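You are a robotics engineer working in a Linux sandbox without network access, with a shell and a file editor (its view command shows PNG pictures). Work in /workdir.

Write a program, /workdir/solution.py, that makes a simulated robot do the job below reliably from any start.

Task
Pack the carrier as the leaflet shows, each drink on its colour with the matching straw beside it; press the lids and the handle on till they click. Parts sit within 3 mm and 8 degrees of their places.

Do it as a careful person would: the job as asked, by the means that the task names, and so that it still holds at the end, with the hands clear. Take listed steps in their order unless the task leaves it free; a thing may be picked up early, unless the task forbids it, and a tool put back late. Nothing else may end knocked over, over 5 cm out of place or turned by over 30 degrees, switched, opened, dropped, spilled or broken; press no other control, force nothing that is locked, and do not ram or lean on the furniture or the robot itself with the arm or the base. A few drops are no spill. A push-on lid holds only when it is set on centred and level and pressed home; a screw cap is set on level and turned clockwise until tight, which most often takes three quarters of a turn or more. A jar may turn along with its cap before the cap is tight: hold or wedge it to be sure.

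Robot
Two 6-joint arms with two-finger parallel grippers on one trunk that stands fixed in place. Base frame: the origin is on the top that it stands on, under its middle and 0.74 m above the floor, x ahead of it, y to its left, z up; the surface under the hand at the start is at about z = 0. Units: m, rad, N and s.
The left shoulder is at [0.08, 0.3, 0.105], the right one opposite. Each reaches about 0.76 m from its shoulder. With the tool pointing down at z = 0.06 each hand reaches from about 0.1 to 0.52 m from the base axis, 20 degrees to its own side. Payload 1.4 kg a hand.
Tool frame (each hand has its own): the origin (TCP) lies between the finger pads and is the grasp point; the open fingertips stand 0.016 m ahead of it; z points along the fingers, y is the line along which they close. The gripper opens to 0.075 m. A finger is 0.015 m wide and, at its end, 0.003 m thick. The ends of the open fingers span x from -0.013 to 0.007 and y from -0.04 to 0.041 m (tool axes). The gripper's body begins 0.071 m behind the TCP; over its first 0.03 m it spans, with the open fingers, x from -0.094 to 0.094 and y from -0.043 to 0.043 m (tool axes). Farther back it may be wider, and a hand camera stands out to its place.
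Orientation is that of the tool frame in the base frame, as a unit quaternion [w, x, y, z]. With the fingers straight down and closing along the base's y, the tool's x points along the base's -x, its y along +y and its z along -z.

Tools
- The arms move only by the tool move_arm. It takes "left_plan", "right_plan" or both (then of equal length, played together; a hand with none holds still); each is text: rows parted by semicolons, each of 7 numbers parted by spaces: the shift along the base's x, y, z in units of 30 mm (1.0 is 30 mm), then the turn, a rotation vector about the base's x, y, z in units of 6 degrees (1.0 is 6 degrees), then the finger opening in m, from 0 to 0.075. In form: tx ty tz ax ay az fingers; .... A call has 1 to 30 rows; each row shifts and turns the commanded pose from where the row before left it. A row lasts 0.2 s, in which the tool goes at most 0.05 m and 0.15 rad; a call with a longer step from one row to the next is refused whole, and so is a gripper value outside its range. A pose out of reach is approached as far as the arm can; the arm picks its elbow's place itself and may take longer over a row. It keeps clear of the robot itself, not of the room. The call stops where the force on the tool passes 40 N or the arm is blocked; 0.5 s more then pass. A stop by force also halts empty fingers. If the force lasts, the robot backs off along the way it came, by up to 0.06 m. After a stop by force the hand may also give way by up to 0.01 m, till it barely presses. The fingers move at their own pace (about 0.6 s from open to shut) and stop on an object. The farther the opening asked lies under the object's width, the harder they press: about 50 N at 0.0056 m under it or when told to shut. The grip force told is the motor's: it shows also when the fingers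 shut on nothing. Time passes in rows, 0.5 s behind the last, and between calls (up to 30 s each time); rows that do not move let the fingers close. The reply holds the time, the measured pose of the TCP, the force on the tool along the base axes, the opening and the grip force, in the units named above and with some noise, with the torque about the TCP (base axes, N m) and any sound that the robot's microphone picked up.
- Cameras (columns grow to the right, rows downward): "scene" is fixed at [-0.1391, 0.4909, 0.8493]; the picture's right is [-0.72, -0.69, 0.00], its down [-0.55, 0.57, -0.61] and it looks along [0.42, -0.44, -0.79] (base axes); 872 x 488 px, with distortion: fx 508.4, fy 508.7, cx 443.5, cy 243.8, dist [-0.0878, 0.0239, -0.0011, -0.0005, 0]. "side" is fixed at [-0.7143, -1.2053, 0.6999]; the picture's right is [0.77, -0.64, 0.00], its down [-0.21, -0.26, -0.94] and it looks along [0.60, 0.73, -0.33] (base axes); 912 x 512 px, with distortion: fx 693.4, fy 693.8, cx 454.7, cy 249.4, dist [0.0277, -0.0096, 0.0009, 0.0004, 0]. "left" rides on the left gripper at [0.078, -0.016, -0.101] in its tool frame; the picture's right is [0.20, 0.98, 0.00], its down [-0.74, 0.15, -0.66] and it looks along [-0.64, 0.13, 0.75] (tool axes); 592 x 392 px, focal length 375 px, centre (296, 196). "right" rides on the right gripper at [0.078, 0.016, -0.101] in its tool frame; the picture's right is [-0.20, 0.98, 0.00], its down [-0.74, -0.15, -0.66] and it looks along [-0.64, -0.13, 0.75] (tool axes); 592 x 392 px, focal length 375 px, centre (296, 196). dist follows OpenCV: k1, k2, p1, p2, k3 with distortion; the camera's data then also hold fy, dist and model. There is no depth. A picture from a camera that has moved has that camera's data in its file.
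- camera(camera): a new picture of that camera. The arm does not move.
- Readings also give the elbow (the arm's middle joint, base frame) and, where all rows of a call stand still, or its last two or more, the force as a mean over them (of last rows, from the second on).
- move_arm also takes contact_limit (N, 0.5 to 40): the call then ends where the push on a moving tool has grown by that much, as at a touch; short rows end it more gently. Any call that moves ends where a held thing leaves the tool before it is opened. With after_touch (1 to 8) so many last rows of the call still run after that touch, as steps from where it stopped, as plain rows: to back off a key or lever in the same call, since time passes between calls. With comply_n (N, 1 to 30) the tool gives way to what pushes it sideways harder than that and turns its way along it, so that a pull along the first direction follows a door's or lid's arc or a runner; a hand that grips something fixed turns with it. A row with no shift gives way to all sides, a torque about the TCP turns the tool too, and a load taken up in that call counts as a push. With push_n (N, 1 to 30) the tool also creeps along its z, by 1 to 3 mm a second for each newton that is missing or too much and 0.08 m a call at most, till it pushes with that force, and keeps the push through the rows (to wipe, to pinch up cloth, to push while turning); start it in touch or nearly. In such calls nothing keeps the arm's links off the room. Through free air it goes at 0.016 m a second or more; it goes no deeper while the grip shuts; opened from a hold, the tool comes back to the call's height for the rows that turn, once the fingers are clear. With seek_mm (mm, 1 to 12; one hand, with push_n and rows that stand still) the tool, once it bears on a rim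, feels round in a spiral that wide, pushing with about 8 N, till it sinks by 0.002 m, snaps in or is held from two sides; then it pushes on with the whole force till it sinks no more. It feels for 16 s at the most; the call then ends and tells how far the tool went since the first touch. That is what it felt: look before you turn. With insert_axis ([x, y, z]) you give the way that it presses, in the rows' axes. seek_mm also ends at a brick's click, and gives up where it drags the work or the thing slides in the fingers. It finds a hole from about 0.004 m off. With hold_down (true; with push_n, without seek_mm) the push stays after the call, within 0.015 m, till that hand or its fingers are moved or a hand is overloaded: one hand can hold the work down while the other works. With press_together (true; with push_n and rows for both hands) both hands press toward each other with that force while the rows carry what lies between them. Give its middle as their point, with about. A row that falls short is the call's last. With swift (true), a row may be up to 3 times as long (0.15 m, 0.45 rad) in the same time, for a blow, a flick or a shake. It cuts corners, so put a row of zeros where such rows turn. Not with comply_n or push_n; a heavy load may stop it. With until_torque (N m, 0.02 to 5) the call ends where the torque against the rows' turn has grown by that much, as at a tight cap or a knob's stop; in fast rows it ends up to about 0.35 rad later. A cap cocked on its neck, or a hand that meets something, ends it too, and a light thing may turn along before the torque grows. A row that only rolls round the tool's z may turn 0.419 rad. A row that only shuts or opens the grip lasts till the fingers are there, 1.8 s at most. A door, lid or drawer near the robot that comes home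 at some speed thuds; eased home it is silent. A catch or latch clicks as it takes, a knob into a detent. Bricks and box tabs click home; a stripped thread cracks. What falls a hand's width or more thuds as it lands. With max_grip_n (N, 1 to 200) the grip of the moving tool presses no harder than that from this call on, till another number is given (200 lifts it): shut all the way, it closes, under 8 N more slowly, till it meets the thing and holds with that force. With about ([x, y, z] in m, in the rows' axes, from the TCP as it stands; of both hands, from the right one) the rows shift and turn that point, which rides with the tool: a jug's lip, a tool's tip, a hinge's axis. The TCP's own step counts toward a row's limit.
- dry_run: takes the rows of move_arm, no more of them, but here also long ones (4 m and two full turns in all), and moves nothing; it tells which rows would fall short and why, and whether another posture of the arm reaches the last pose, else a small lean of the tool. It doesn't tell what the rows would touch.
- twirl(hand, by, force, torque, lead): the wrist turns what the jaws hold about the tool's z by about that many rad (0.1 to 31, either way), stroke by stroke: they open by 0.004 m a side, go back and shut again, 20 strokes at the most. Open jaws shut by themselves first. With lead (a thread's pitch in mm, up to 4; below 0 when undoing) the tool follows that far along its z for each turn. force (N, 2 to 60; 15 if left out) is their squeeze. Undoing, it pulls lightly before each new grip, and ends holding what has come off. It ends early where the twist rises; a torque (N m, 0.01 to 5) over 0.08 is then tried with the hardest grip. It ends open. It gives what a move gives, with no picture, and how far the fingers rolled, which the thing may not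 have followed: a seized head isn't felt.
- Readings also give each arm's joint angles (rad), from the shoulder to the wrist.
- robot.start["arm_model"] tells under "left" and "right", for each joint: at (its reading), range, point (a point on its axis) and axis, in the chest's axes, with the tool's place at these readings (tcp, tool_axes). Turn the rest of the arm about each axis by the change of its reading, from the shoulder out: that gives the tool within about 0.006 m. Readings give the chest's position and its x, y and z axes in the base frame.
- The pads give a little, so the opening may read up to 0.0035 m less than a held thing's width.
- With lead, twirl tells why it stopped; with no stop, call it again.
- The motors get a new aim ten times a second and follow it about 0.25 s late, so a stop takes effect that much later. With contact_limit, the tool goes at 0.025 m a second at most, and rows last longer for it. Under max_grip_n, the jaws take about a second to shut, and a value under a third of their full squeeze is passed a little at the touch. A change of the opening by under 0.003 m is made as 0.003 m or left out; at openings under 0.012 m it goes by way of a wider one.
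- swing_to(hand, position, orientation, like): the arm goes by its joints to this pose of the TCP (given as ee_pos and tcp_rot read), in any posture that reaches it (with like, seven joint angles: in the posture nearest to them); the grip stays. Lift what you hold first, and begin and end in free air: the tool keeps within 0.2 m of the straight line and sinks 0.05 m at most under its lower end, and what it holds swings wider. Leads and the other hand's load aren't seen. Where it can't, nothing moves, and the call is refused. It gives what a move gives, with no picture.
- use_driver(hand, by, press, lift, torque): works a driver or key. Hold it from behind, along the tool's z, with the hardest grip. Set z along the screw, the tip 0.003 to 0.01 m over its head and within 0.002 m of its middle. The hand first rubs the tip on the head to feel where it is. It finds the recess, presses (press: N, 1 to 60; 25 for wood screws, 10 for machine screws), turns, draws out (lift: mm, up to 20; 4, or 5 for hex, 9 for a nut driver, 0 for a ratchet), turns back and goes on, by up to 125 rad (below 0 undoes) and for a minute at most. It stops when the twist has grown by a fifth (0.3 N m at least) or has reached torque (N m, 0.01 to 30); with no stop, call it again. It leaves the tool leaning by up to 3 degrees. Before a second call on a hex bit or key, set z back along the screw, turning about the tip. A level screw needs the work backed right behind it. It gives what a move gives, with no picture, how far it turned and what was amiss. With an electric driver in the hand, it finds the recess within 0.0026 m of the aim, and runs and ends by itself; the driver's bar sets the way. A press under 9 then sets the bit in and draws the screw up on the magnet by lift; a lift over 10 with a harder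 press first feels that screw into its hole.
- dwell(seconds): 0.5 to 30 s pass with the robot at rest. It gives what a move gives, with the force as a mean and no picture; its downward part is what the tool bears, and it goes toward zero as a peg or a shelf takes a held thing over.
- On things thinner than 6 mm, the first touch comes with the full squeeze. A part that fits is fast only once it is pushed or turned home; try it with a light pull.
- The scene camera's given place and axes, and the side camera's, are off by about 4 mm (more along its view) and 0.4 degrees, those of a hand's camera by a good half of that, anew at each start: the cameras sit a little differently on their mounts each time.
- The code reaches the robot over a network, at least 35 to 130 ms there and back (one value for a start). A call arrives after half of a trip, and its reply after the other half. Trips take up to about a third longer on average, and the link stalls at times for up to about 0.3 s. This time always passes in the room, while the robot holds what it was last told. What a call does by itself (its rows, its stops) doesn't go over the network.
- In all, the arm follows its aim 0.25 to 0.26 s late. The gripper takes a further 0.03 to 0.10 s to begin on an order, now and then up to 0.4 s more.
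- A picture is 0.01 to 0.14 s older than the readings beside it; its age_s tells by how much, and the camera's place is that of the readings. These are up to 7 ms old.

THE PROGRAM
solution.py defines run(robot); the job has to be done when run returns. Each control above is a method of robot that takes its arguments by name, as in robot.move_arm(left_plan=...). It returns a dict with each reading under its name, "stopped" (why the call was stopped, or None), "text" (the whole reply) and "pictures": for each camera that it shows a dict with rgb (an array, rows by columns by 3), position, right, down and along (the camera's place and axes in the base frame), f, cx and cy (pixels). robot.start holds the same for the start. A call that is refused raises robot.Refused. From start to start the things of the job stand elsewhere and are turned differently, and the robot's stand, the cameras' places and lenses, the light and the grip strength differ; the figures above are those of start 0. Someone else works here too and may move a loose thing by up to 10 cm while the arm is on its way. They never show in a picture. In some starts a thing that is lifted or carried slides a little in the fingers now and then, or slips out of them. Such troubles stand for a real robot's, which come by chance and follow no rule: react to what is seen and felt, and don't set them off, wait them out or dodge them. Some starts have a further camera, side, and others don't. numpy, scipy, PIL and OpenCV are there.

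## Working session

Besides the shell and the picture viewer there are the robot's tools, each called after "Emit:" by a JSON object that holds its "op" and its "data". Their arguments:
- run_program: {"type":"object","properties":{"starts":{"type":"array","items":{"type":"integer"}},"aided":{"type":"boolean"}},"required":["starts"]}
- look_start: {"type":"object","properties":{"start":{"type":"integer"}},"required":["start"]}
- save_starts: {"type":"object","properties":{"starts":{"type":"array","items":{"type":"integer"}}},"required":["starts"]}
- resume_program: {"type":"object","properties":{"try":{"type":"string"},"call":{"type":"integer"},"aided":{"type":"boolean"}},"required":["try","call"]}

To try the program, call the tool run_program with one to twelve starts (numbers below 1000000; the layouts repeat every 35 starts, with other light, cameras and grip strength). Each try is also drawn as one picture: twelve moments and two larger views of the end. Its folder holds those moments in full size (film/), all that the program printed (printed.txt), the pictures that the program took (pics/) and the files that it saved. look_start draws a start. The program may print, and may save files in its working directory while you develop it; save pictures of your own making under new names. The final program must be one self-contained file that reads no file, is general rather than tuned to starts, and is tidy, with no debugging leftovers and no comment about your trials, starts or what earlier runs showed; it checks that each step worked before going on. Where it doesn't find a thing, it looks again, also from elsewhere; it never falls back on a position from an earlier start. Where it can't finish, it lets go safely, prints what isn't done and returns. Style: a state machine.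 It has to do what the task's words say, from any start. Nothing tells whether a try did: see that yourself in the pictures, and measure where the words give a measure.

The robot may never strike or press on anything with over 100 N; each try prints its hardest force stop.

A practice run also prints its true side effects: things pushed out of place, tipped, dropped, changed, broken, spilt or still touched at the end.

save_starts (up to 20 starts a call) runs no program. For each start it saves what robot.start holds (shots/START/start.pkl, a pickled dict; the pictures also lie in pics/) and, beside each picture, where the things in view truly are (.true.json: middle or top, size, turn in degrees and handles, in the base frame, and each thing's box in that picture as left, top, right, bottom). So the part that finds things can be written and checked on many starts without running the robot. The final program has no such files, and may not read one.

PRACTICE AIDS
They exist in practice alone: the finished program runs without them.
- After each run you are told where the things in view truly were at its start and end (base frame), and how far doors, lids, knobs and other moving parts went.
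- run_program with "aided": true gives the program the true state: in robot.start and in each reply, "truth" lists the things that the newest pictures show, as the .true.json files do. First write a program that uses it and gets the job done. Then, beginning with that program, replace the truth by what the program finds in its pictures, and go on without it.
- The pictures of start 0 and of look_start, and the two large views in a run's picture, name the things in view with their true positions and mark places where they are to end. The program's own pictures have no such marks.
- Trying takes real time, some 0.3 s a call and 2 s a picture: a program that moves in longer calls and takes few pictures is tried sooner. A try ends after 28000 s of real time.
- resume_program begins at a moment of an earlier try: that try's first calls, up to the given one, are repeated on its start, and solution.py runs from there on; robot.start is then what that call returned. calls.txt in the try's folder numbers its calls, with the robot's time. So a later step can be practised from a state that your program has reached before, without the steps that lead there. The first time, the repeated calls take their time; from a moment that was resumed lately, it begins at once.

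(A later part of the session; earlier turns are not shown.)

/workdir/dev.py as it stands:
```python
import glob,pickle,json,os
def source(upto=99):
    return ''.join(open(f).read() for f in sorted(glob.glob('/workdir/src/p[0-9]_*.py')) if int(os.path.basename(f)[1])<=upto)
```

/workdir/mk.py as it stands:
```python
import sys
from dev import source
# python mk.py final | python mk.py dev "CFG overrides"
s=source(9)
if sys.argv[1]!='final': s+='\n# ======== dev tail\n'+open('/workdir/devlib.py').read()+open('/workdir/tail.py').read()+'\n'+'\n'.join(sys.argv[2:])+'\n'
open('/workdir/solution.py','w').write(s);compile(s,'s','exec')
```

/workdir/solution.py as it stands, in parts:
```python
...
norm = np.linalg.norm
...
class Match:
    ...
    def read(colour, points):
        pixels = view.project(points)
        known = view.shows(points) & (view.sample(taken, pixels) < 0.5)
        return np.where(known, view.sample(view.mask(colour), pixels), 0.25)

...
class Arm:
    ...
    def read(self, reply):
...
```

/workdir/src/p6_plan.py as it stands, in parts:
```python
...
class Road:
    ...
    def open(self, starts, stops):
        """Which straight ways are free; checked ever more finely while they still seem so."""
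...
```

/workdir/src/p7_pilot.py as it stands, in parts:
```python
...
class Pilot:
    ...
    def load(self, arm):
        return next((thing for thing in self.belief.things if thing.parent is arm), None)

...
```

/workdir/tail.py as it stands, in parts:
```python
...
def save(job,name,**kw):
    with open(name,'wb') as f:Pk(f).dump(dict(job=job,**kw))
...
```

View /workdir/runs/025_start77/film.png

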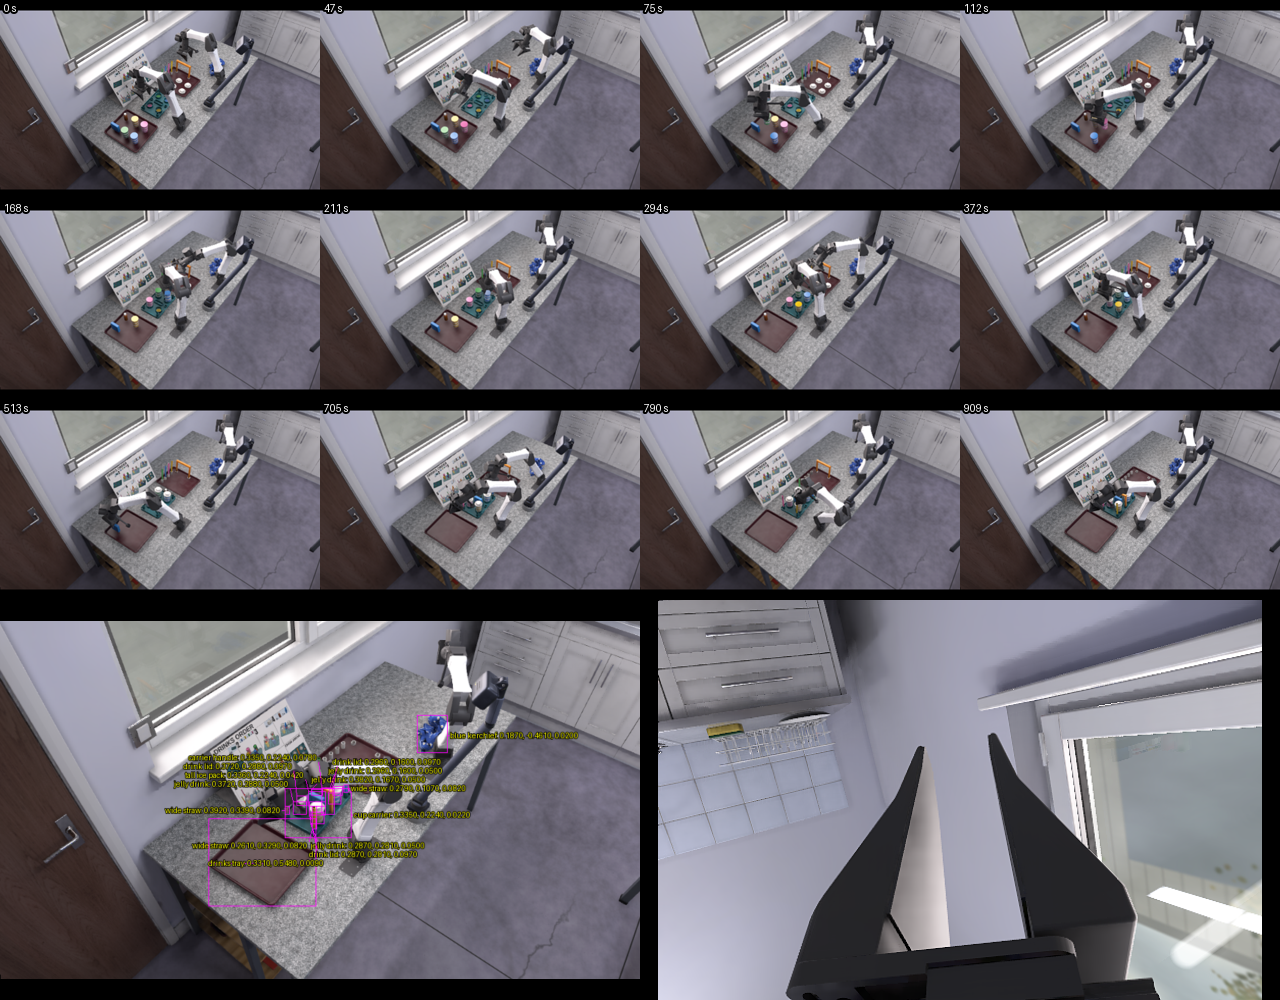

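```bash
cd /workdir && ls runs/025_start77 runs/025_start77/film && tail -5 runs/025_start77/calls.txt | cut -c1-300 && for r in runs/025_*; do echo $r snaps $(grep -c -i snap $r/calls.txt) thuds $(grep -c -i thud $r/calls.txt); done; ls runs/025_start77/pics | tail -8
```

```text
runs/025_start77:
calls.txt
film
film.png
pics
printed.txt
solution.py

runs/025_start77/film:
00_0s.png
01_47s.png
02_75s.png
03_112s.png
04_168s.png
05_211s.png
06_294s.png
07_372s.png
08_513s.png
09_705s.png
10_790s.png
11_909s.png
573 901.6 s move_arm
574 901.6 s camera
575 905.9 s move_arm
576 905.9 s camera
577 909.3 s move_arm
runs/025_start72 snaps 0 thuds 0
runs/025_start73 snaps 0 thuds 0
runs/025_start74 snaps 0 thuds 0
runs/025_start75 snaps 0 thuds 0
runs/025_start76 snaps 0 thuds 0
runs/025_start77 snaps 0 thuds 0
runs/025_start78 snaps 0 thuds 0
runs/025_start79 snaps 0 thuds 0
runs/025_start80 snaps 0 thuds 0
runs/025_start81 snaps 0 thuds 0
runs/025_start82 snaps 0 thuds 0
runs/025_start83 snaps 0 thuds 0
622_left.json
622_left.png
624_left.json
624_left.png
626_left.json
626_left.png
628_left.json
628_left.png
```

View /workdir/runs/025_start77/film/11_909s.png

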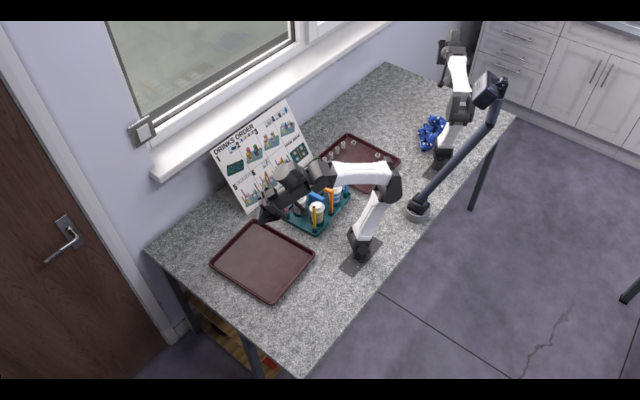

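```bash
cd /workdir && tail -14 runs/025_start77/calls.txt; cat runs/025_start77/printed.txt; python - <<'E'
import json,glob
from PIL import Image
fs=sorted(glob.glob('runs/025_start77/pics/*_left.png')+glob.glob('runs/025_start77/pics/*_right.png'))[-6:]
W=Image.new('RGB',(592*3,392*2))
for k,f in enumerate(fs):
    W.paste(Image.open(f),(592*(k%3),392*(k//3))); print(f,json.load(open(f[:-4]+'.json')).get('position'))
W.save('view/end77.png')
E
```

```text
564 885.5 s move_arm
565 886.6 s move_arm
566 887.8 s move_arm
567 888.9 s move_arm
568 890.2 s move_arm
569 893.2 s move_arm
570 893.2 s camera
571 897.8 s move_arm
572 897.9 s camera
573 901.6 s move_arm
574 901.6 s camera
575 905.9 s move_arm
576 905.9 s camera
577 909.3 s move_arm
handle: set down, to be taken up another way
runs/025_start77/pics/609_left.png [0.2359, 0.2324, 0.2736]
runs/025_start77/pics/611_left.png [0.237, 0.2332, 0.2519]
runs/025_start77/pics/622_left.png [0.226, 0.2392, 0.3027]
runs/025_start77/pics/624_left.png [0.121, 0.1387, 0.3256]
runs/025_start77/pics/626_left.png [0.1857, 0.2249, 0.3505]
runs/025_start77/pics/628_left.png [0.0995, 0.231, 0.2537]
```

View /workdir/view/end77.png

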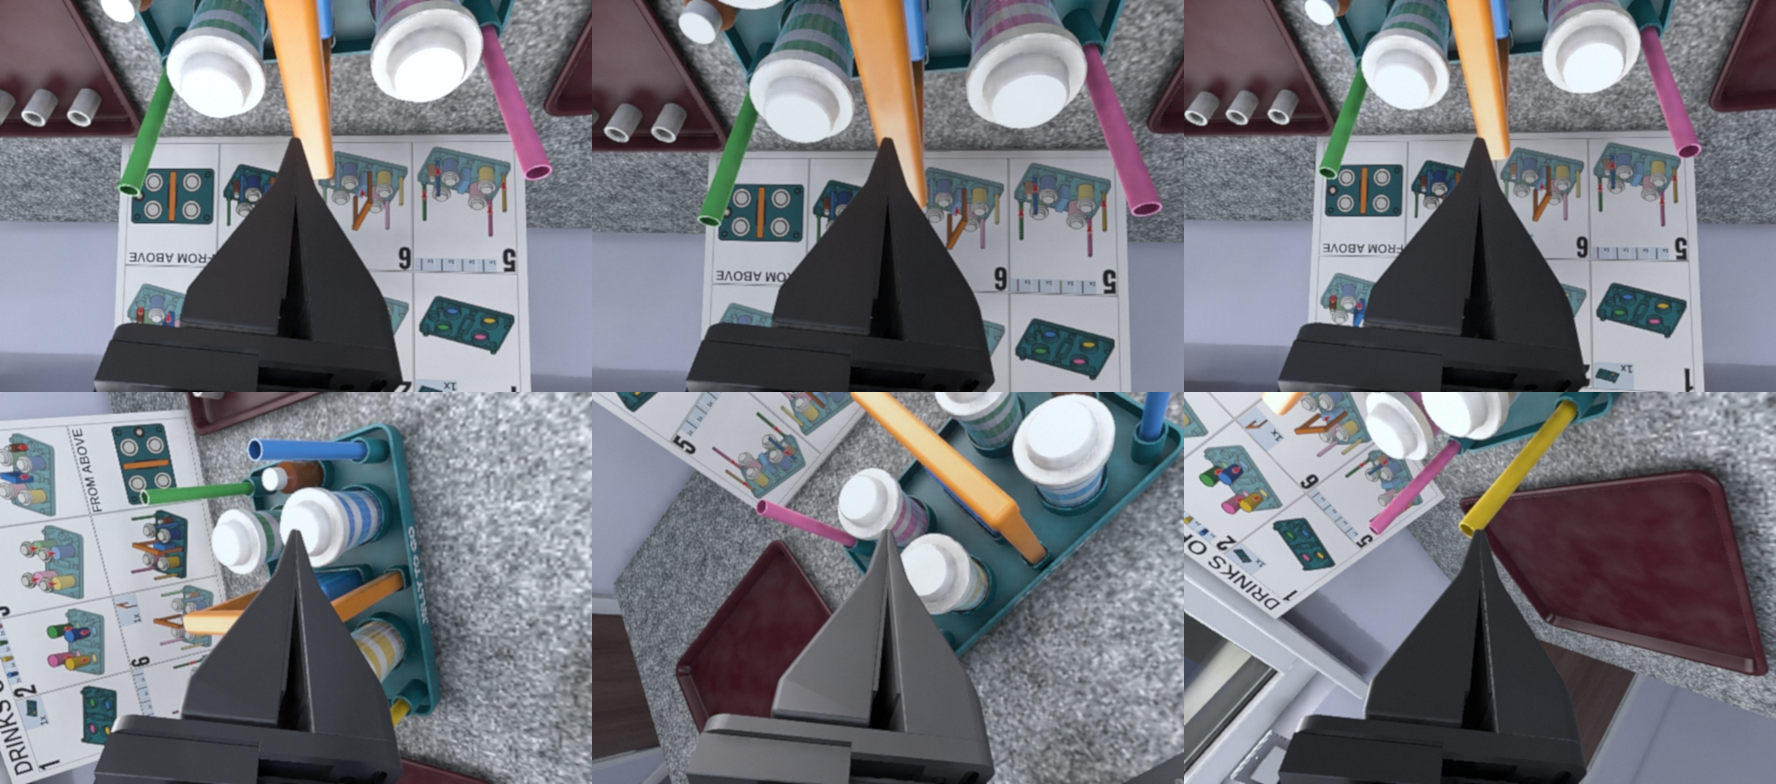

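```bash
cd /workdir && cat > chk.py <<'E'
import numpy as np,sys
# start: carrier x y yaw | 4 drinks | 4 straws | pack x y yaw | bottle | lids | handle x y yaw   (mm)
def check(text):
    for line in text.strip().splitlines():
        n,rest=line.split(':'); g=[np.array(p.split(),float) for p in rest.split('|')]
        c,d,s,p,b,l,h=g; a=np.radians(c[2]); R=np.array([[np.cos(a),-np.sin(a)],[np.sin(a),np.cos(a)]])
        loc=lambda v:(v.reshape(-1,2)-c[:2])@R
        sg=np.array([(1,1),(1,-1),(-1,-1),(-1,1)])
        D,S=loc(d),loc(s)
        e=lambda P,at:np.linalg.norm(np.abs(P)-at,axis=1)
        lids=[np.linalg.norm(d.reshape(-1,2)-x,axis=1).min() for x in l.reshape(-1,2)]
        ang=lambda y:abs((y-c[2]+90)%180-90)
        print(n,'drink %.1f straw %.1f pack %.1f bottle %.1f lid %.1f handle %.1f mm; turn %.0f %.0f deg'%(e(D,(61,43)).max(),np.nanmax(e(S,(111,66))),np.linalg.norm(loc(p[:2])),np.linalg.norm(loc(b)-(107,0)),max(lids),np.linalg.norm(loc(h[:2])),ang(p[2]),ang(h[2])),
              'corners',''.join('+' if x>0 else '-' for x in D.ravel()),'straws match',bool(np.all((np.sign(D)==np.sign(S))|np.isnan(S))))
if __name__=='__main__': check(sys.stdin.read())
E
python chk.py <<'E'
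72: 342 84 171|394 32 273 51 408 117 288 137|441 0 222 37 462 131 243 167|342 84 171|236 100|394 32 288 137 408 117 273 51|342 84 -9
73: 355 246 -165|424 221 306 190 401 303 284 271|480 210 265 153 446 339 231 281|354 246 -165|252 219|401 303 306 190 424 221 284 271|355 246 15
74: 363 83 -96|411 139 399 18 326 149 314 27|441 187 418 -34 309 200 287 -22|363 83 -96|352 -23|399 18 314 27 411 139 326 149|363 83 -95
75: 352 197 -176|415 159 293 150 409 244 288 236|468 140 247 122 458 272 237 254|352 197 -176|246 189|409 244 293 150 415 159 288 236|352 197 4
76: 352 -38 -93|398 22 391 -101 313 27 306 -95|425 69 412 -152 294 77 280 -144|352 -38 -93|346 -146|391 -101 306 -95 398 22 313 27|352 -38 -93
77: 335 224 -85|372 288 382 167 287 281 296 160|392 339 nan nan 261 329 279 107|336 224 -85|344 118|372 288 296 160 287 281|335 224 -85
78: 356 -1 -92|400 59 395 -64 314 63 310 -59|426 108 417 -114 294 113 285 -109|356 -1 -92|351 -107|395 -64 310 -59 400 59 314 63|356 -1 -92
79: 366 69 -79|395 137 418 18 311 122 334 2|410 191 452 -28 281 166 322 -53|366 69 -79|385 -37|395 137 311 122 418 18 334 2|366 69 -79
80: 347 224 -96|394 281 383 160 309 288 297 169|424 328 402 107 293 341 270 120|346 223 -96|336 118|383 160 309 288 394 281 297 169|347 224 -96
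81: 321 181 167|370 125 252 153 389 210 270 236|415 92 198 140 445 220 228 269|321 181 167|216 204|370 125 270 236 389 210 252 153|321 181 -13
82: 326 199 -176|389 162 267 153 382 247 260 238|441 141 220 126 432 272 211 257|325 200 -176|219 192|382 247 267 153 389 162 260 238|326 199 4
83: 386 226 -87|426 290 431 168 340 285 346 164|448 340 457 118 316 333 325 112|386 227 -87|391 120|426 290 340 285 431 168 346 164|386 226 -88
E
cp solution.py final_v1.py
```

```text
72 drink 2.0 straw 1.5 pack 0.0 bottle 0.8 lid 0.0 handle 0.0 mm; turn 0 0 deg corners -+++--+- straws match True
73 drink 1.8 straw 1.2 pack 1.0 bottle 0.8 lid 0.0 handle 0.0 mm; turn 0 0 deg corners -+++--+- straws match True
74 drink 1.2 straw 2.0 pack 0.0 bottle 0.5 lid 0.0 handle 0.0 mm; turn 0 1 deg corners -+++--+- straws match True
75 drink 1.2 straw 1.8 pack 0.0 bottle 0.9 lid 0.0 handle 0.0 mm; turn 0 0 deg corners -+++--+- straws match True
76 drink 2.0 straw 2.2 pack 0.0 bottle 1.2 lid 0.0 handle 0.0 mm; turn 0 0 deg corners -+++--+- straws match True
77 drink 1.6 straw 1.6 pack 1.0 bottle 0.7 lid 0.0 handle 0.0 mm; turn 0 0 deg corners -+++--+- straws match True
78 drink 1.9 straw 1.3 pack 0.0 bottle 1.6 lid 0.0 handle 0.0 mm; turn 0 0 deg corners -+++--+- straws match True
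79 drink 2.0 straw 1.2 pack 0.0 bottle 1.7 lid 0.0 handle 0.0 mm; turn 0 0 deg corners -+++--+- straws match True
80 drink 2.3 straw 1.0 pack 1.4 bottle 0.5 lid 0.0 handle 0.0 mm; turn 0 0 deg corners -+++--+- straws match True
81 drink 1.4 straw 1.7 pack 0.0 bottle 1.3 lid 0.0 handle 0.0 mm; turn 0 0 deg corners -+++--+- straws match True
82 drink 2.2 straw 0.6 pack 1.4 bottle 0.5 lid 0.0 handle 0.0 mm; turn 0 0 deg corners -+++--+- straws match True
83 drink 1.3 straw 1.9 pack 1.0 bottle 1.0 lid 0.0 handle 0.0 mm; turn 0 1 deg corners -+++--+- straws match True
```

```bash
cd /workdir && python mk.py dev "MAX_REC=25" && cat sm.py && cat tail.py | head -120
```

```text
# python sm.py runs... : per task state sequence
import sys,re
AB=dict(TOUCH='T',APPROACH='A',GRASP='G',LIFT='l',CARRY='c',ALIGN='a',INSERT='I',PRESS='P',RELEASE='R',CHECK='k',RECOVER='!',LET_GO='X',WITHDRAW='w',SURVEY='s',INSPECT='N',FINISH='F',CHOOSE='',SHOW='S',RAISE='')
for r in sys.argv[1:]:
    out=[];cur=None
    for l in open(f'runs/{r}/log.txt'):
        m=re.match(r'^([A-Z_]+) call (\d+) t (\d+) ?(.*)',l)
        if m:
            if m[1] in('APPROACH','TOUCH'):
                k=re.match(r'(.*) (left|right) lean (-?\d+)',m[4]);n=k[1].replace('lid of the ','L-').replace(' drink','').replace(' straw','/')
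                out.append(f'{n}:{k[2][0]}{k[3]}{"*" if "SPOT" in m[4] else ""} ')
            if not out:out.append('')
            out[-1]+=AB[m[1]]
        elif 'heard: snap' in l:out[-1]+='+'
        elif 'Traceback' in l:out[-1]+='CRASH'
    out=[re.sub(r's{4,}',lambda m:'s%d'%len(m[0]),o).replace('AGlcaI','.').replace('Rks','') for o in out]
    print(r,' | '.join(out))
import os,sys,traceback,types
STOP_STEP=99;MAX_REC=4;RESUME=None;HOOK=lambda *a:0
class Spy:
    def __init__(s,robot):
        s.r=robot;s.Refused=robot.Refused;s.start=robot.start;s.n=0;s.truth=[];s.t=0;s.calls=[];s.F=0
    def __getattr__(s,k):
        f=getattr(s.r,k)
        def g(**kw):
            s.n+=1;r=f(**kw)
            if 'time' in r:s.t=r['time']
            if r.get('pictures'):s.truth=r.get('truth') or [];s.pic=r['pictures']
            if k!='camera':
                s.F=np.array(r[(kw.get('hand') or next(x for x in kw if x.endswith('_plan'))[:-5])+'_wrist_force'])
                ex=[l for l in r['text'].split('\n') if l.strip() and 'stops so far' not in l and not l.split(':')[0].replace('left_','').replace('right_','') in('time','ee_pos','tcp_rot','wrist_force','mean force','wrist_torque','opening','gripper_force','joint angles','elbow','head pan, tilt','chest position','chest axes') and 'joints allow' not in l]
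                if ex or r['stopped']:LOG('   TEXT',r['stopped'],ex)
            return r
        return g
_lf=None
def LOG(*a):
    global _lf
    if _lf is None:_lf=open('log.txt','w')
    _lf.write(' '.join(str(x) for x in a)+'\n');_lf.flush()
class Pk(pickle.Pickler):
    def persistent_id(s,o):
        if isinstance(o,Spy):return 'robot'
        if isinstance(o,Kind):return 'kind:'+o.name+':'+str(o.solids[0].colour)
        if isinstance(o,type) and o.__name__ in OWN:return 'cls:'+o.__name__
OWN=('Job','Task','Thing','Arm','Belief','Pilot','Plan','Grip','Solid','Seat')
def save(job,name,**kw):
    with open(name,'wb') as f:Pk(f).dump(dict(job=job,**kw))
def load(name,robot=None):
    K={'kind:'+t.kind.name+':'+str(t.kind.solids[0].colour):t.kind for t in leaflet()[0]}
    class U(pickle.Unpickler):
        def persistent_load(s,p):return robot if p=='robot' else globals()[p[4:]] if p.startswith('cls:') else K[p]
    return U(open(name,'rb')).load()
Pk.reducer_override=lambda s,o:(_new,(type(o),),o.__dict__) if type(o).__name__ in OWN and not isinstance(o,type) else NotImplemented
import copyreg;_new=copyreg.__newobj__
def run(robot):
    spy=Spy(robot);os.makedirs('ov',exist_ok=True);os.makedirs('st',exist_ok=True);state=State.RAISE
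    if RESUME:
        LOG('resume')
        d=load(RESUME,spy);job=d['job'];state=State[d['state']];spy.n=d['n']
    else: job=Job(spy)
    b=job.belief;_look=Belief.look;trace_absorb(LOG)
    def rel(t,h):
        x,y=nearest(b,t,spy.truth),nearest(b,h,spy.truth)
        return None if x[0] is None or y[0] is None else (x[1]-y[1])*1000
    def look(s,arm):
        t0=time.process_time();_shoot=arm.shoot
        def shoot():
            p=_shoot();del arm.shoot;save(job,'st/look%03d.pkl'%(s.looks+1),side=arm.side,pic={k:v for k,v in p.items()},truth=spy.truth,n=spy.n);return p
        arm.shoot=shoot;v=_look(s,arm);cv2.imwrite('ov/%03d.jpg'%s.looks,overlay(s,arm,v),[1,92]);o=''
        if job.part is not None and job.part.local is not None:
            x,e=nearest(b,job.part,spy.truth);o='part %s seen %d'%(job.part.name,job.part.seen_at==s.looks)
            if x:o+=' true %s tilt %s yaw %s err-vs-host %s'%(np.array(x['centre'])*1000,x['tilt'],x['yaw'],rel(job.part,job.task.seat.host))
            if job.part.parent is not None:
                L=inverse(b.where(job.goal))@b.where(job.part);o+=' | off %s tilt %.1f doubt %s'%(L[:3,3]*1000,b.offset(job.part,job.goal)[2]/DEG,b.doubt(job.part,job.goal.host)[:3]*1000)
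        LOG('  look',s.looks,arm.side,'%.1fs'%(time.process_time()-t0),o,'missing',[t.name for t in s.known() if t.missing],'unknown',sum(t.local is None for t in s.things));return v
    Belief.look=look
    _sight=Belief.sight
    def sight(s,view,arm,t):
        w0=inverse(s.where(t.parent))@s.where(t);_sight(s,view,arm,t);d=twist_of(inverse(w0)@inverse(s.where(t.parent))@s.where(t))
        if t.sightings>3 and (norm(d[:3])>4*MM or norm(d[3:5])>3*DEG):LOG('  SHIFT',t.name,'held' if isinstance(t.parent,Arm) else 'seat' if t.parent else 'table',d[:3]*1000,d[3:]/DEG)
    Belief.sight=sight
    _settle=Pilot.settle
    def settle(s,arm,tool,point,scale,*a,**k):
        n=spy.n;e0=s.error(arm,tool,point);r=_settle(s,arm,tool,point,scale,*a,**k);e=s.error(arm,tool,point)
        LOG('  settle %d steps'%(spy.n-n),e0[:3]*1000,e0[3:]/DEG,'->',e[:3]*1000,e[3:]/DEG,'%.1f'%r);return r
    Pilot.settle=settle
    _send=Arm.send
    def send(a,aims,**k):
        q0=a.q.copy()
        try:_send(a,aims,**k)
        finally:
            spy.calls.append(dict(n=spy.n,side=a.side,q0=q0,q=a.q.copy(),aim=a.aim.copy(),rows=len(aims),F=spy.F,op=a.opening,state=cur[0]))
            if cur[0] in('TOUCH','PRESS','INSERT','LIFT','RELEASE','WITHDRAW'):LOG('   send',len(aims),'tcp',b.where(a)[:3,3]*1000,'lag',(a.aim-a.q)*1000,'F',spy.F,'op %.1f'%(a.opening*1000))
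    Arm.send=send;cur=['']
    def wrap(st):
        f=getattr(Job,'on_'+st.name.lower())
        def g(s):
            cur[0]=st.name;save(job,'st/%04d_%s.pkl'%(spy.n,st.name),state=st.name,n=spy.n);HOOK(s,st,spy)
            LOG(st.name,'call',spy.n,'t %.0f'%spy.t,(s.task.name+' '+s.arm.side+' lean %.0f grip %s %s op %.1f'%(np.degrees(np.arctan2(-s.plan.hold[2,0],-s.plan.hold[2,2])),s.plan.grip and s.plan.grip.point,'' if s.goal is s.task.seat else 'SPOT',s.arm.opening*1000)) if s.task and s.plan else '')
            if st is State.APPROACH and s.task.step>STOP_STEP:return State.DONE
            return f(s)
        setattr(Job,'on_'+st.name.lower(),g)
    for st in State:
        if st is not State.DONE:wrap(st)
    _sb=Job.setback
    def sb(s,why,*a):LOG('SETBACK',why);return _sb(s,why,*a)
    Job.setback=sb
    _r=Job.on_recover;cnt=[0]
    def rec(s):
        cnt[0]+=1
        return State.DONE if cnt[0]>MAX_REC else _r(s)
    Job.on_recover=rec
    try:job.run(state)
    except Exception:LOG(traceback.format_exc());print(traceback.format_exc()[-600:])
    pickle.dump(spy.calls,open('calls.pkl','wb'));print('done',sum(job.done(t) for t in job.tasks),'calls',spy.n,'looks',b.looks)
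```

Emit:
{"op": "run_program", "data": {"starts": [73,80,84,85,86,87,88,89,90,91,92,93], "aided": true}}

```text
start 73: the program ran to its end; ended at 878 s after 539 calls; force stops 0; side effects: none; picture: runs/026_start73/film.png
truly, at the start (base frame, m): cup carrier middle [0.355, 0.246, 0.022], turned -165.0 degrees; jelly drink middle [0.24, 0.5, 0.046], turned -78.0 degrees; wide straw middle [0.47, -0.085, 0.078], turned -90.0 degrees; jelly drink middle [0.299, 0.631, 0.046], turned -78.0 degrees; wide straw middle [0.47, 0.005, 0.078], turned -90.0 degrees; jelly drink middle [0.323, 0.518, 0.046], turned -78.0 degrees; wide straw middle [0.47, -0.13, 0.078], turned -90.0 degrees; jelly drink middle [0.216, 0.613, 0.046], turned -78.0 degrees; wide straw middle [0.47, -0.04, 0.078], turned -90.0 degrees; tall ice pack middle [0.392, 0.65, 0.038], turned -78.0 degrees; syrup bottle middle [0.416, 0.538, 0.039], turned -78.0 degrees; drink lid middle [0.265, -0.007, 0.014], turned -90.0 degrees; drink lid middle [0.265, -0.095, 0.014], turned -90.0 degrees; drink lid middle [0.36, -0.007, 0.014], turned -90.0 degrees; drink lid middle [0.36, -0.095, 0.014], turned -90.0 degrees; carrier handle middle [0.38, -0.18, 0.074], turned -90.0 degrees
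truly, at the end (base frame, m): cup carrier middle [0.355, 0.246, 0.022], turned -165.0 degrees; jelly drink middle [0.424, 0.221, 0.05], turned -139.0 degrees; wide straw middle [0.48, 0.211, 0.082], turned -90.0 degrees; jelly drink middle [0.306, 0.189, 0.05], turned -168.0 degrees; wide straw middle [0.265, 0.153, 0.082], turned -76.0 degrees; jelly drink middle [0.402, 0.303, 0.05], turned -124.0 degrees; wide straw middle [0.446, 0.338, 0.082], turned -15.0 degrees; jelly drink middle [0.284, 0.273, 0.05], turned -138.0 degrees; wide straw middle [0.231, 0.281, 0.082], turned -16.0 degrees; tall ice pack middle [0.354, 0.246, 0.042], turned -165.0 degrees; syrup bottle middle [0.252, 0.219, 0.043], turned -154.0 degrees; drink lid middle [0.402, 0.303, 0.097], turned -19.0 degrees; drink lid middle [0.306, 0.189, 0.097], turned -90.0 degrees; drink lid middle [0.424, 0.221, 0.097], turned -87.0 degrees; drink lid middle [0.284, 0.273, 0.097], turned -106.0 degrees; carrier handle middle [0.355, 0.246, 0.078], turned 15.0 degrees
handle: set down, to be taken up another way
done 15 calls 539 looks 145

start 80: the program ran to its end; ended at 993 s after 595 calls; force stops 0; side effects: none; picture: runs/026_start80/film.png
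truly, at the start (base frame, m): cup carrier middle [0.347, 0.224, 0.022], turned -96.0 degrees; jelly drink middle [0.193, 0.488, 0.046], turned -87.0 degrees; wide straw middle [0.47, -0.085, 0.078], turned -90.0 degrees; jelly drink middle [0.272, 0.608, 0.046], turned -87.0 degrees; wide straw middle [0.47, 0.005, 0.078], turned -90.0 degrees; jelly drink middle [0.278, 0.493, 0.046], turned -87.0 degrees; wide straw middle [0.47, -0.13, 0.078], turned -90.0 degrees; jelly drink middle [0.187, 0.603, 0.046], turned -87.0 degrees; wide straw middle [0.47, -0.04, 0.078], turned -90.0 degrees; tall ice pack middle [0.367, 0.613, 0.038], turned -87.0 degrees; syrup bottle middle [0.373, 0.498, 0.039], turned -87.0 degrees; drink lid middle [0.265, -0.007, 0.014], turned -90.0 degrees; drink lid middle [0.265, -0.095, 0.014], turned -90.0 degrees; drink lid middle [0.36, -0.007, 0.014], turned -90.0 degrees; drink lid middle [0.36, -0.095, 0.014], turned -90.0 degrees; carrier handle middle [0.38, -0.18, 0.074], turned -90.0 degrees
truly, at the end (base frame, m): cup carrier middle [0.347, 0.224, 0.022], turned -96.0 degrees; jelly drink middle [0.394, 0.281, 0.05], turned -122.0 degrees; wide straw middle [0.424, 0.328, 0.082], turned -80.0 degrees; jelly drink middle [0.383, 0.159, 0.05], turned -167.0 degrees; wide straw middle [0.401, 0.107, 0.082], turned -64.0 degrees; jelly drink middle [0.309, 0.289, 0.05], turned -137.0 degrees; wide straw middle [0.293, 0.342, 0.082], turned -5.0 degrees; jelly drink middle [0.297, 0.168, 0.05], turned 163.0 degrees; wide straw middle [0.269, 0.12, 0.082], turned -66.0 degrees; tall ice pack middle [0.346, 0.225, 0.042], turned -96.0 degrees; syrup bottle middle [0.336, 0.119, 0.043], turned 57.0 degrees; drink lid middle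 [0.383, 0.159, 0.097], turned -64.0 degrees; drink lid middle [0.309, 0.289, 0.097], turned -20.0 degrees; drink lid middle [0.394, 0.281, 0.097], turned -33.0 degrees; drink lid middle [0.297, 0.168, 0.097], turned -110.0 degrees; carrier handle middle [0.347, 0.224, 0.078], turned -96.0 degrees
handle: set down, to be taken up another way
handle: the left arm stopped in row 6 (left hand): the held thing left the tool; the commanded pose is now the measured one
done 15 calls 595 looks 159

start 84: the simulator could not run this start; take another

start 85: the program ran to its end; ended at 857 s after 514 calls; force stops 0; side effects: none; picture: runs/026_start85/film.png
truly, at the start (base frame, m): cup carrier middle [0.335, 0.055, 0.022], turned -174.0 degrees; jelly drink middle [0.26, 0.284, 0.046], turned -83.0 degrees; wide straw middle [0.47, -0.285, 0.078], turned -90.0 degrees; jelly drink middle [0.33, 0.409, 0.046], turned -83.0 degrees; wide straw middle [0.47, -0.195, 0.078], turned -90.0 degrees; jelly drink middle [0.344, 0.295, 0.046], turned -83.0 degrees; wide straw middle [0.47, -0.33, 0.078], turned -90.0 degrees; jelly drink middle [0.246, 0.399, 0.046], turned -83.0 degrees; wide straw middle [0.47, -0.24, 0.078], turned -90.0 degrees; tall ice pack middle [0.424, 0.421, 0.038], turned -83.0 degrees; syrup bottle middle [0.438, 0.306, 0.039], turned -83.0 degrees; drink lid middle [0.265, -0.207, 0.014], turned -90.0 degrees; drink lid middle [0.265, -0.295, 0.014], turned -90.0 degrees; drink lid middle [0.36, -0.207, 0.014], turned -90.0 degrees; drink lid middle [0.36, -0.295, 0.014], turned -90.0 degrees; carrier handle middle [0.38, -0.38, 0.074], turned -90.0 degrees
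truly, at the end (base frame, m): cup carrier middle [0.335, 0.055, 0.022], turned -174.0 degrees; jelly drink middle [0.399, 0.02, 0.05], turned -121.0 degrees; wide straw middle [0.453, 0.001, 0.082], turned -54.0 degrees; jelly drink middle [0.278, 0.008, 0.05], turned -132.0 degrees; wide straw middle [0.232, -0.023, 0.082], turned -53.0 degrees; jelly drink middle [0.389, 0.104, 0.05], turned -121.0 degrees; wide straw middle [0.438, 0.133, 0.082], turned -8.0 degrees; jelly drink middle [0.269, 0.093, 0.05], turned -167.0 degrees; wide straw middle [0.217, 0.108, 0.082], turned -39.0 degrees; tall ice pack middle [0.334, 0.056, 0.042], turned -174.0 degrees; syrup bottle middle [0.229, 0.044, 0.043], turned 178.0 degrees; drink lid middle [0.389, 0.104, 0.097], turned -69.0 degrees; drink lid middle [0.278, 0.008, 0.097], turned -53.0 degrees; drink lid middle [0.399, 0.02, 0.097], turned -85.0 degrees; drink lid middle [0.269, 0.093, 0.097], turned -24.0 degrees; carrier handle middle [0.335, 0.055, 0.078], turned 6.0 degrees
done 15 calls 514 looks 144

start 86: the program ran to its end; ended at 806 s after 516 calls; force stops 0; side effects: none; picture: runs/026_start86/film.png
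truly, at the start (base frame, m): cup carrier middle [0.347, 0.208, 0.022], turned -89.0 degrees; jelly drink middle [0.191, 0.482, 0.046], turned -96.0 degrees; wide straw middle [0.47, -0.085, 0.078], turned -90.0 degrees; jelly drink middle [0.288, 0.587, 0.046], turned -96.0 degrees; wide straw middle [0.47, 0.005, 0.078], turned -90.0 degrees; jelly drink middle [0.276, 0.473, 0.046], turned -96.0 degrees; wide straw middle [0.47, -0.13, 0.078], turned -90.0 degrees; jelly drink middle [0.204, 0.597, 0.046], turned -96.0 degrees; wide straw middle [0.47, -0.04, 0.078], turned -90.0 degrees; tall ice pack middle [0.383, 0.577, 0.038], turned -96.0 degrees; syrup bottle middle [0.37, 0.463, 0.039], turned -96.0 degrees; drink lid middle [0.265, -0.007, 0.014], turned -90.0 degrees; drink lid middle [0.265, -0.095, 0.014], turned -90.0 degrees; drink lid middle [0.36, -0.007, 0.014], turned -90.0 degrees; drink lid middle [0.36, -0.095, 0.014], turned -90.0 degrees; carrier handle middle [0.38, -0.18, 0.074], turned -90.0 degrees
truly, at the end (base frame, m): cup carrier middle [0.347, 0.208, 0.022], turned -89.0 degrees; jelly drink middle [0.387, 0.27, 0.05], turned -125.0 degrees; wide straw middle [0.41, 0.321, 0.082], turned -88.0 degrees; jelly drink middle [0.391, 0.148, 0.05], turned -170.0 degrees; wide straw middle [0.416, 0.099, 0.082], turned -58.0 degrees; jelly drink middle [0.302, 0.268, 0.05], turned -155.0 degrees; wide straw middle [0.279, 0.317, 0.082], turned -13.0 degrees; jelly drink middle [0.305, 0.147, 0.05], turned 175.0 degrees; wide straw middle [0.283, 0.095, 0.082], turned -58.0 degrees; tall ice pack middle [0.347, 0.208, 0.042], turned -88.0 degrees; syrup bottle middle [0.349, 0.102, 0.043], turned -139.0 degrees; drink lid middle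 [0.387, 0.27, 0.097], turned -12.0 degrees; drink lid middle [0.305, 0.147, 0.097], turned -89.0 degrees; drink lid middle [0.391, 0.148, 0.097], turned -28.0 degrees; drink lid middle [0.302, 0.268, 0.097], turned -102.0 degrees; carrier handle middle [0.347, 0.208, 0.078], turned -88.0 degrees
handle: set down, to be taken up another way
done 15 calls 516 looks 141

start 87: the simulator could not run this start; take another

start 88: the program ran to its end; ended at 872 s after 523 calls; force stops 0; side effects: none; picture: runs/026_start88/film.png
truly, at the start (base frame, m): cup carrier middle [0.354, 0.221, 0.022], turned 76.0 degrees; jelly drink middle [0.23, 0.483, 0.046], turned -76.0 degrees; wide straw middle [0.47, -0.085, 0.078], turned -90.0 degrees; jelly drink middle [0.284, 0.615, 0.046], turned -76.0 degrees; wide straw middle [0.47, 0.005, 0.078], turned -90.0 degrees; jelly drink middle [0.313, 0.504, 0.046], turned -76.0 degrees; wide straw middle [0.47, -0.13, 0.078], turned -90.0 degrees; jelly drink middle [0.202, 0.594, 0.046], turned -76.0 degrees; wide straw middle [0.47, -0.04, 0.078], turned -90.0 degrees; tall ice pack middle [0.376, 0.639, 0.038], turned -76.0 degrees; syrup bottle middle [0.405, 0.527, 0.039], turned -76.0 degrees; drink lid middle [0.265, -0.007, 0.014], turned -90.0 degrees; drink lid middle [0.265, -0.095, 0.014], turned -90.0 degrees; drink lid middle [0.36, -0.007, 0.014], turned -90.0 degrees; drink lid middle [0.36, -0.095, 0.014], turned -90.0 degrees; carrier handle middle [0.38, -0.18, 0.074], turned -90.0 degrees
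truly, at the end (base frame, m): cup carrier middle [0.354, 0.221, 0.022], turned 76.0 degrees; jelly drink middle [0.297, 0.173, 0.05], turned -150.0 degrees; wide straw middle [0.264, 0.129, 0.082], turned -59.0 degrees; jelly drink middle [0.326, 0.291, 0.05], turned -135.0 degrees; wide straw middle [0.317, 0.344, 0.082], turned -12.0 degrees; jelly drink middle [0.38, 0.152, 0.05], turned -150.0 degrees; wide straw middle [0.393, 0.098, 0.082], turned -104.0 degrees; jelly drink middle [0.409, 0.271, 0.05], turned -119.0 degrees; wide straw middle [0.445, 0.314, 0.082], turned -90.0 degrees; tall ice pack middle [0.355, 0.221, 0.042], turned -104.0 degrees; syrup bottle middle [0.379, 0.324, 0.043], turned 61.0 degrees; drink lid middle [0.38, 0.152, 0.097], turned -29.0 degrees; drink lid middle [0.297, 0.173, 0.097], turned -74.0 degrees; drink lid middle [0.409, 0.271, 0.097], turned -44.0 degrees; drink lid middle [0.326, 0.291, 0.097], turned -41.0 degrees; carrier handle middle [0.354, 0.221, 0.078], turned -103.0 degrees
handle: set down, to be taken up another way
done 15 calls 523 looks 147

start 89: the program ran to its end; ended at 839 s after 517 calls; force stops 0; side effects: none; picture: runs/026_start89/film.png
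truly, at the start (base frame, m): cup carrier middle [0.36, 0.08, 0.022], turned 176.0 degrees; jelly drink middle [0.252, 0.356, 0.046], turned -84.0 degrees; wide straw middle [0.47, -0.235, 0.078], turned -90.0 degrees; jelly drink middle [0.325, 0.479, 0.046], turned -84.0 degrees; wide straw middle [0.47, -0.145, 0.078], turned -90.0 degrees; jelly drink middle [0.337, 0.365, 0.046], turned -84.0 degrees; wide straw middle [0.47, -0.28, 0.078], turned -90.0 degrees; jelly drink middle [0.241, 0.47, 0.046], turned -84.0 degrees; wide straw middle [0.47, -0.19, 0.078], turned -90.0 degrees; tall ice pack middle [0.42, 0.489, 0.038], turned -84.0 degrees; syrup bottle middle [0.431, 0.375, 0.039], turned -84.0 degrees; drink lid middle [0.265, -0.157, 0.014], turned -90.0 degrees; drink lid middle [0.265, -0.245, 0.014], turned -90.0 degrees; drink lid middle [0.36, -0.157, 0.014], turned -90.0 degrees; drink lid middle [0.36, -0.245, 0.014], turned -90.0 degrees; carrier handle middle [0.38, -0.33, 0.074], turned -90.0 degrees
truly, at the end (base frame, m): cup carrier middle [0.36, 0.08, 0.022], turned 176.0 degrees; jelly drink middle [0.417, 0.034, 0.05], turned -148.0 degrees; wide straw middle [0.466, 0.006, 0.082], turned -64.0 degrees; jelly drink middle [0.297, 0.043, 0.05], turned -162.0 degrees; wide straw middle [0.244, 0.022, 0.082], turned -4.0 degrees; jelly drink middle [0.423, 0.12, 0.05], turned -117.0 degrees; wide straw middle [0.476, 0.138, 0.082], turned -34.0 degrees; jelly drink middle [0.303, 0.128, 0.05], turned -177.0 degrees; wide straw middle [0.254, 0.154, 0.082], turned -94.0 degrees; tall ice pack middle [0.359, 0.081, 0.042], turned 176.0 degrees; syrup bottle middle [0.254, 0.088, 0.043], turned -178.0 degrees; drink lid middle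 [0.417, 0.034, 0.097], turned -79.0 degrees; drink lid middle [0.303, 0.128, 0.097], turned -18.0 degrees; drink lid middle [0.423, 0.12, 0.097], turned -106.0 degrees; drink lid middle [0.297, 0.043, 0.097], turned -64.0 degrees; carrier handle middle [0.36, 0.08, 0.078], turned -4.0 degrees
done 15 calls 517 looks 146

start 90: the program ran to its end; ended at 867 s after 547 calls; force stops 0; side effects: none; picture: runs/026_start90/film.png
truly, at the start (base frame, m): cup carrier middle [0.333, 0.191, 0.022], turned -6.0 degrees; jelly drink middle [0.186, 0.482, 0.046], turned -97.0 degrees; wide straw middle [0.47, -0.085, 0.078], turned -90.0 degrees; jelly drink middle [0.284, 0.586, 0.046], turned -97.0 degrees; wide straw middle [0.47, 0.005, 0.078], turned -90.0 degrees; jelly drink middle [0.27, 0.471, 0.046], turned -97.0 degrees; wide straw middle [0.47, -0.13, 0.078], turned -90.0 degrees; jelly drink middle [0.2, 0.596, 0.046], turned -97.0 degrees; wide straw middle [0.47, -0.04, 0.078], turned -90.0 degrees; tall ice pack middle [0.379, 0.574, 0.038], turned -97.0 degrees; syrup bottle middle [0.365, 0.46, 0.039], turned -97.0 degrees; drink lid middle [0.265, -0.007, 0.014], turned -90.0 degrees; drink lid middle [0.265, -0.095, 0.014], turned -90.0 degrees; drink lid middle [0.36, -0.007, 0.014], turned -90.0 degrees; drink lid middle [0.36, -0.095, 0.014], turned -90.0 degrees; carrier handle middle [0.38, -0.18, 0.074], turned -90.0 degrees
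truly, at the end (base frame, m): cup carrier middle [0.333, 0.191, 0.022], turned -6.0 degrees; jelly drink middle [0.277, 0.238, 0.05], turned -148.0 degrees; wide straw middle [0.23, 0.268, 0.082], turned -36.0 degrees; jelly drink middle [0.397, 0.227, 0.05], turned -148.0 degrees; wide straw middle [0.451, 0.245, 0.082], turned -36.0 degrees; jelly drink middle [0.268, 0.154, 0.05], turned -178.0 degrees; wide straw middle [0.216, 0.136, 0.082], turned -51.0 degrees; jelly drink middle [0.388, 0.141, 0.05], turned -178.0 degrees; wide straw middle [0.437, 0.113, 0.082], turned -51.0 degrees; tall ice pack middle [0.333, 0.19, 0.042], turned 174.0 degrees; syrup bottle middle [0.44, 0.179, 0.043], turned -134.0 degrees; drink lid middle [0.388, 0.141, 0.097], turned -38.0 degrees; drink lid middle [0.277, 0.238, 0.097], turned -36.0 degrees; drink lid middle [0.397, 0.227, 0.097], turned -54.0 degrees; drink lid middle [0.268, 0.154, 0.097], turned -112.0 degrees; carrier handle middle [0.333, 0.191, 0.078], turned -6.0 degrees
handle: set down, to be taken up another way
done 15 calls 547 looks 147

start 91: the program ran to its end; ended at 866 s after 508 calls; force stops 0; side effects: none; picture: runs/026_start91/film.png
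truly, at the start (base frame, m): cup carrier middle [0.353, 0.205, 0.022], turned -90.0 degrees; jelly drink middle [0.256, 0.466, 0.046], turned -89.0 degrees; wide straw middle [0.47, -0.085, 0.078], turned -90.0 degrees; jelly drink middle [0.339, 0.583, 0.046], turned -89.0 degrees; wide straw middle [0.47, 0.005, 0.078], turned -90.0 degrees; jelly drink middle [0.341, 0.468, 0.046], turned -89.0 degrees; wide straw middle [0.47, -0.13, 0.078], turned -90.0 degrees; jelly drink middle [0.254, 0.581, 0.046], turned -89.0 degrees; wide straw middle [0.47, -0.04, 0.078], turned -90.0 degrees; tall ice pack middle [0.434, 0.585, 0.038], turned -89.0 degrees; syrup bottle middle [0.436, 0.47, 0.039], turned -89.0 degrees; drink lid middle [0.265, -0.007, 0.014], turned -90.0 degrees; drink lid middle [0.265, -0.095, 0.014], turned -90.0 degrees; drink lid middle [0.36, -0.007, 0.014], turned -90.0 degrees; drink lid middle [0.36, -0.095, 0.014], turned -90.0 degrees; carrier handle middle [0.38, -0.18, 0.074], turned -90.0 degrees
truly, at the end (base frame, m): cup carrier middle [0.353, 0.205, 0.022], turned -90.0 degrees; jelly drink middle [0.394, 0.267, 0.05], turned -119.0 degrees; wide straw middle [0.418, 0.316, 0.082], turned -75.0 degrees; jelly drink middle [0.395, 0.144, 0.05], turned -164.0 degrees; wide straw middle [0.419, 0.095, 0.082], turned -59.0 degrees; jelly drink middle [0.309, 0.266, 0.05], turned -119.0 degrees; wide straw middle [0.286, 0.316, 0.082], turned -14.0 degrees; jelly drink middle [0.309, 0.144, 0.05], turned -179.0 degrees; wide straw middle [0.287, 0.094, 0.082], turned -60.0 degrees; tall ice pack middle [0.352, 0.205, 0.042], turned -89.0 degrees; syrup bottle middle [0.353, 0.099, 0.043], turned -118.0 degrees; drink lid middle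 [0.395, 0.144, 0.097], turned -15.0 degrees; drink lid middle [0.309, 0.266, 0.097], turned 45.0 degrees; drink lid middle [0.394, 0.267, 0.097], turned -14.0 degrees; drink lid middle [0.309, 0.144, 0.097], turned -74.0 degrees; carrier handle middle [0.353, 0.205, 0.078], turned -89.0 degrees
handle: set down, to be taken up another way
done 15 calls 508 looks 141

start 92: the program ran to its end; ended at 836 s after 508 calls; force stops 0; side effects: none; picture: runs/026_start92/film.png
truly, at the start (base frame, m): cup carrier middle [0.376, 0.202, 0.022], turned -89.0 degrees; jelly drink middle [0.225, 0.476, 0.046], turned -92.0 degrees; wide straw middle [0.47, -0.085, 0.078], turned -90.0 degrees; jelly drink middle [0.314, 0.588, 0.046], turned -92.0 degrees; wide straw middle [0.47, 0.005, 0.078], turned -90.0 degrees; jelly drink middle [0.31, 0.473, 0.046], turned -92.0 degrees; wide straw middle [0.47, -0.13, 0.078], turned -90.0 degrees; jelly drink middle [0.229, 0.591, 0.046], turned -92.0 degrees; wide straw middle [0.47, -0.04, 0.078], turned -90.0 degrees; tall ice pack middle [0.409, 0.584, 0.038], turned -92.0 degrees; syrup bottle middle [0.405, 0.469, 0.039], turned -92.0 degrees; drink lid middle [0.265, -0.007, 0.014], turned -90.0 degrees; drink lid middle [0.265, -0.095, 0.014], turned -90.0 degrees; drink lid middle [0.36, -0.007, 0.014], turned -90.0 degrees; drink lid middle [0.36, -0.095, 0.014], turned -90.0 degrees; carrier handle middle [0.38, -0.18, 0.074], turned -90.0 degrees
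truly, at the end (base frame, m): cup carrier middle [0.376, 0.202, 0.022], turned -89.0 degrees; jelly drink middle [0.417, 0.265, 0.05], turned -121.0 degrees; wide straw middle [0.44, 0.314, 0.082], turned -74.0 degrees; jelly drink middle [0.419, 0.143, 0.05], turned -166.0 degrees; wide straw middle [0.445, 0.092, 0.082], turned -60.0 degrees; jelly drink middle [0.33, 0.263, 0.05], turned -136.0 degrees; wide straw middle [0.308, 0.312, 0.082], turned -29.0 degrees; jelly drink middle [0.335, 0.141, 0.05], turned 178.0 degrees; wide straw middle [0.313, 0.09, 0.082], turned -59.0 degrees; tall ice pack middle [0.376, 0.202, 0.042], turned -89.0 degrees; syrup bottle middle [0.379, 0.096, 0.043], turned -107.0 degrees; drink lid middle [0.417, 0.265, 0.097], turned -14.0 degrees; drink lid middle [0.33, 0.263, 0.097], turned -14.0 degrees; drink lid middle [0.419, 0.143, 0.097], turned -59.0 degrees; drink lid middle [0.335, 0.141, 0.097], turned -119.0 degrees; carrier handle middle [0.376, 0.202, 0.078], turned -89.0 degrees
handle: the part isn't where it was
handle: set down, to be taken up another way
done 15 calls 508 looks 147

start 93: the program ran to its end; ended at 886 s after 529 calls; force stops 0; side effects: none; picture: runs/026_start93/film.png
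truly, at the start (base frame, m): cup carrier middle [0.369, 0.212, 0.022], turned 102.0 degrees; jelly drink middle [0.223, 0.481, 0.046], turned -86.0 degrees; wide straw middle [0.47, -0.085, 0.078], turned -90.0 degrees; jelly drink middle [0.301, 0.601, 0.046], turned -86.0 degrees; wide straw middle [0.47, 0.005, 0.078], turned -90.0 degrees; jelly drink middle [0.308, 0.486, 0.046], turned -86.0 degrees; wide straw middle [0.47, -0.13, 0.078], turned -90.0 degrees; jelly drink middle [0.216, 0.595, 0.046], turned -86.0 degrees; wide straw middle [0.47, -0.04, 0.078], turned -90.0 degrees; tall ice pack middle [0.395, 0.607, 0.038], turned -86.0 degrees; syrup bottle middle [0.403, 0.493, 0.039], turned -86.0 degrees; drink lid middle [0.265, -0.007, 0.014], turned -90.0 degrees; drink lid middle [0.265, -0.095, 0.014], turned -90.0 degrees; drink lid middle [0.36, -0.007, 0.014], turned -90.0 degrees; drink lid middle [0.36, -0.095, 0.014], turned -90.0 degrees; carrier handle middle [0.38, -0.18, 0.074], turned -90.0 degrees
truly, at the end (base frame, m): cup carrier middle [0.369, 0.212, 0.022], turned 102.0 degrees; jelly drink middle [0.339, 0.144, 0.05], turned -153.0 degrees; wide straw middle [0.327, 0.089, 0.082], turned -49.0 degrees; jelly drink middle [0.313, 0.263, 0.05], turned -138.0 degrees; wide straw middle [0.282, 0.307, 0.082], turned -3.0 degrees; jelly drink middle [0.423, 0.162, 0.05], turned -134.0 degrees; wide straw middle [0.457, 0.116, 0.082], turned -108.0 degrees; jelly drink middle [0.398, 0.28, 0.05], turned -120.0 degrees; wide straw middle [0.412, 0.334, 0.082], turned -63.0 degrees; tall ice pack middle [0.369, 0.212, 0.042], turned -78.0 degrees; syrup bottle middle [0.347, 0.317, 0.043], turned 91.0 degrees; drink lid middle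 [0.398, 0.28, 0.097], turned -4.0 degrees; drink lid middle [0.313, 0.263, 0.097], turned -35.0 degrees; drink lid middle [0.423, 0.162, 0.097], turned -79.0 degrees; drink lid middle [0.339, 0.144, 0.097], turned -92.0 degrees; carrier handle middle [0.369, 0.212, 0.078], turned -78.0 degrees
handle: set down, to be taken up another way
done 15 calls 529 looks 146
```

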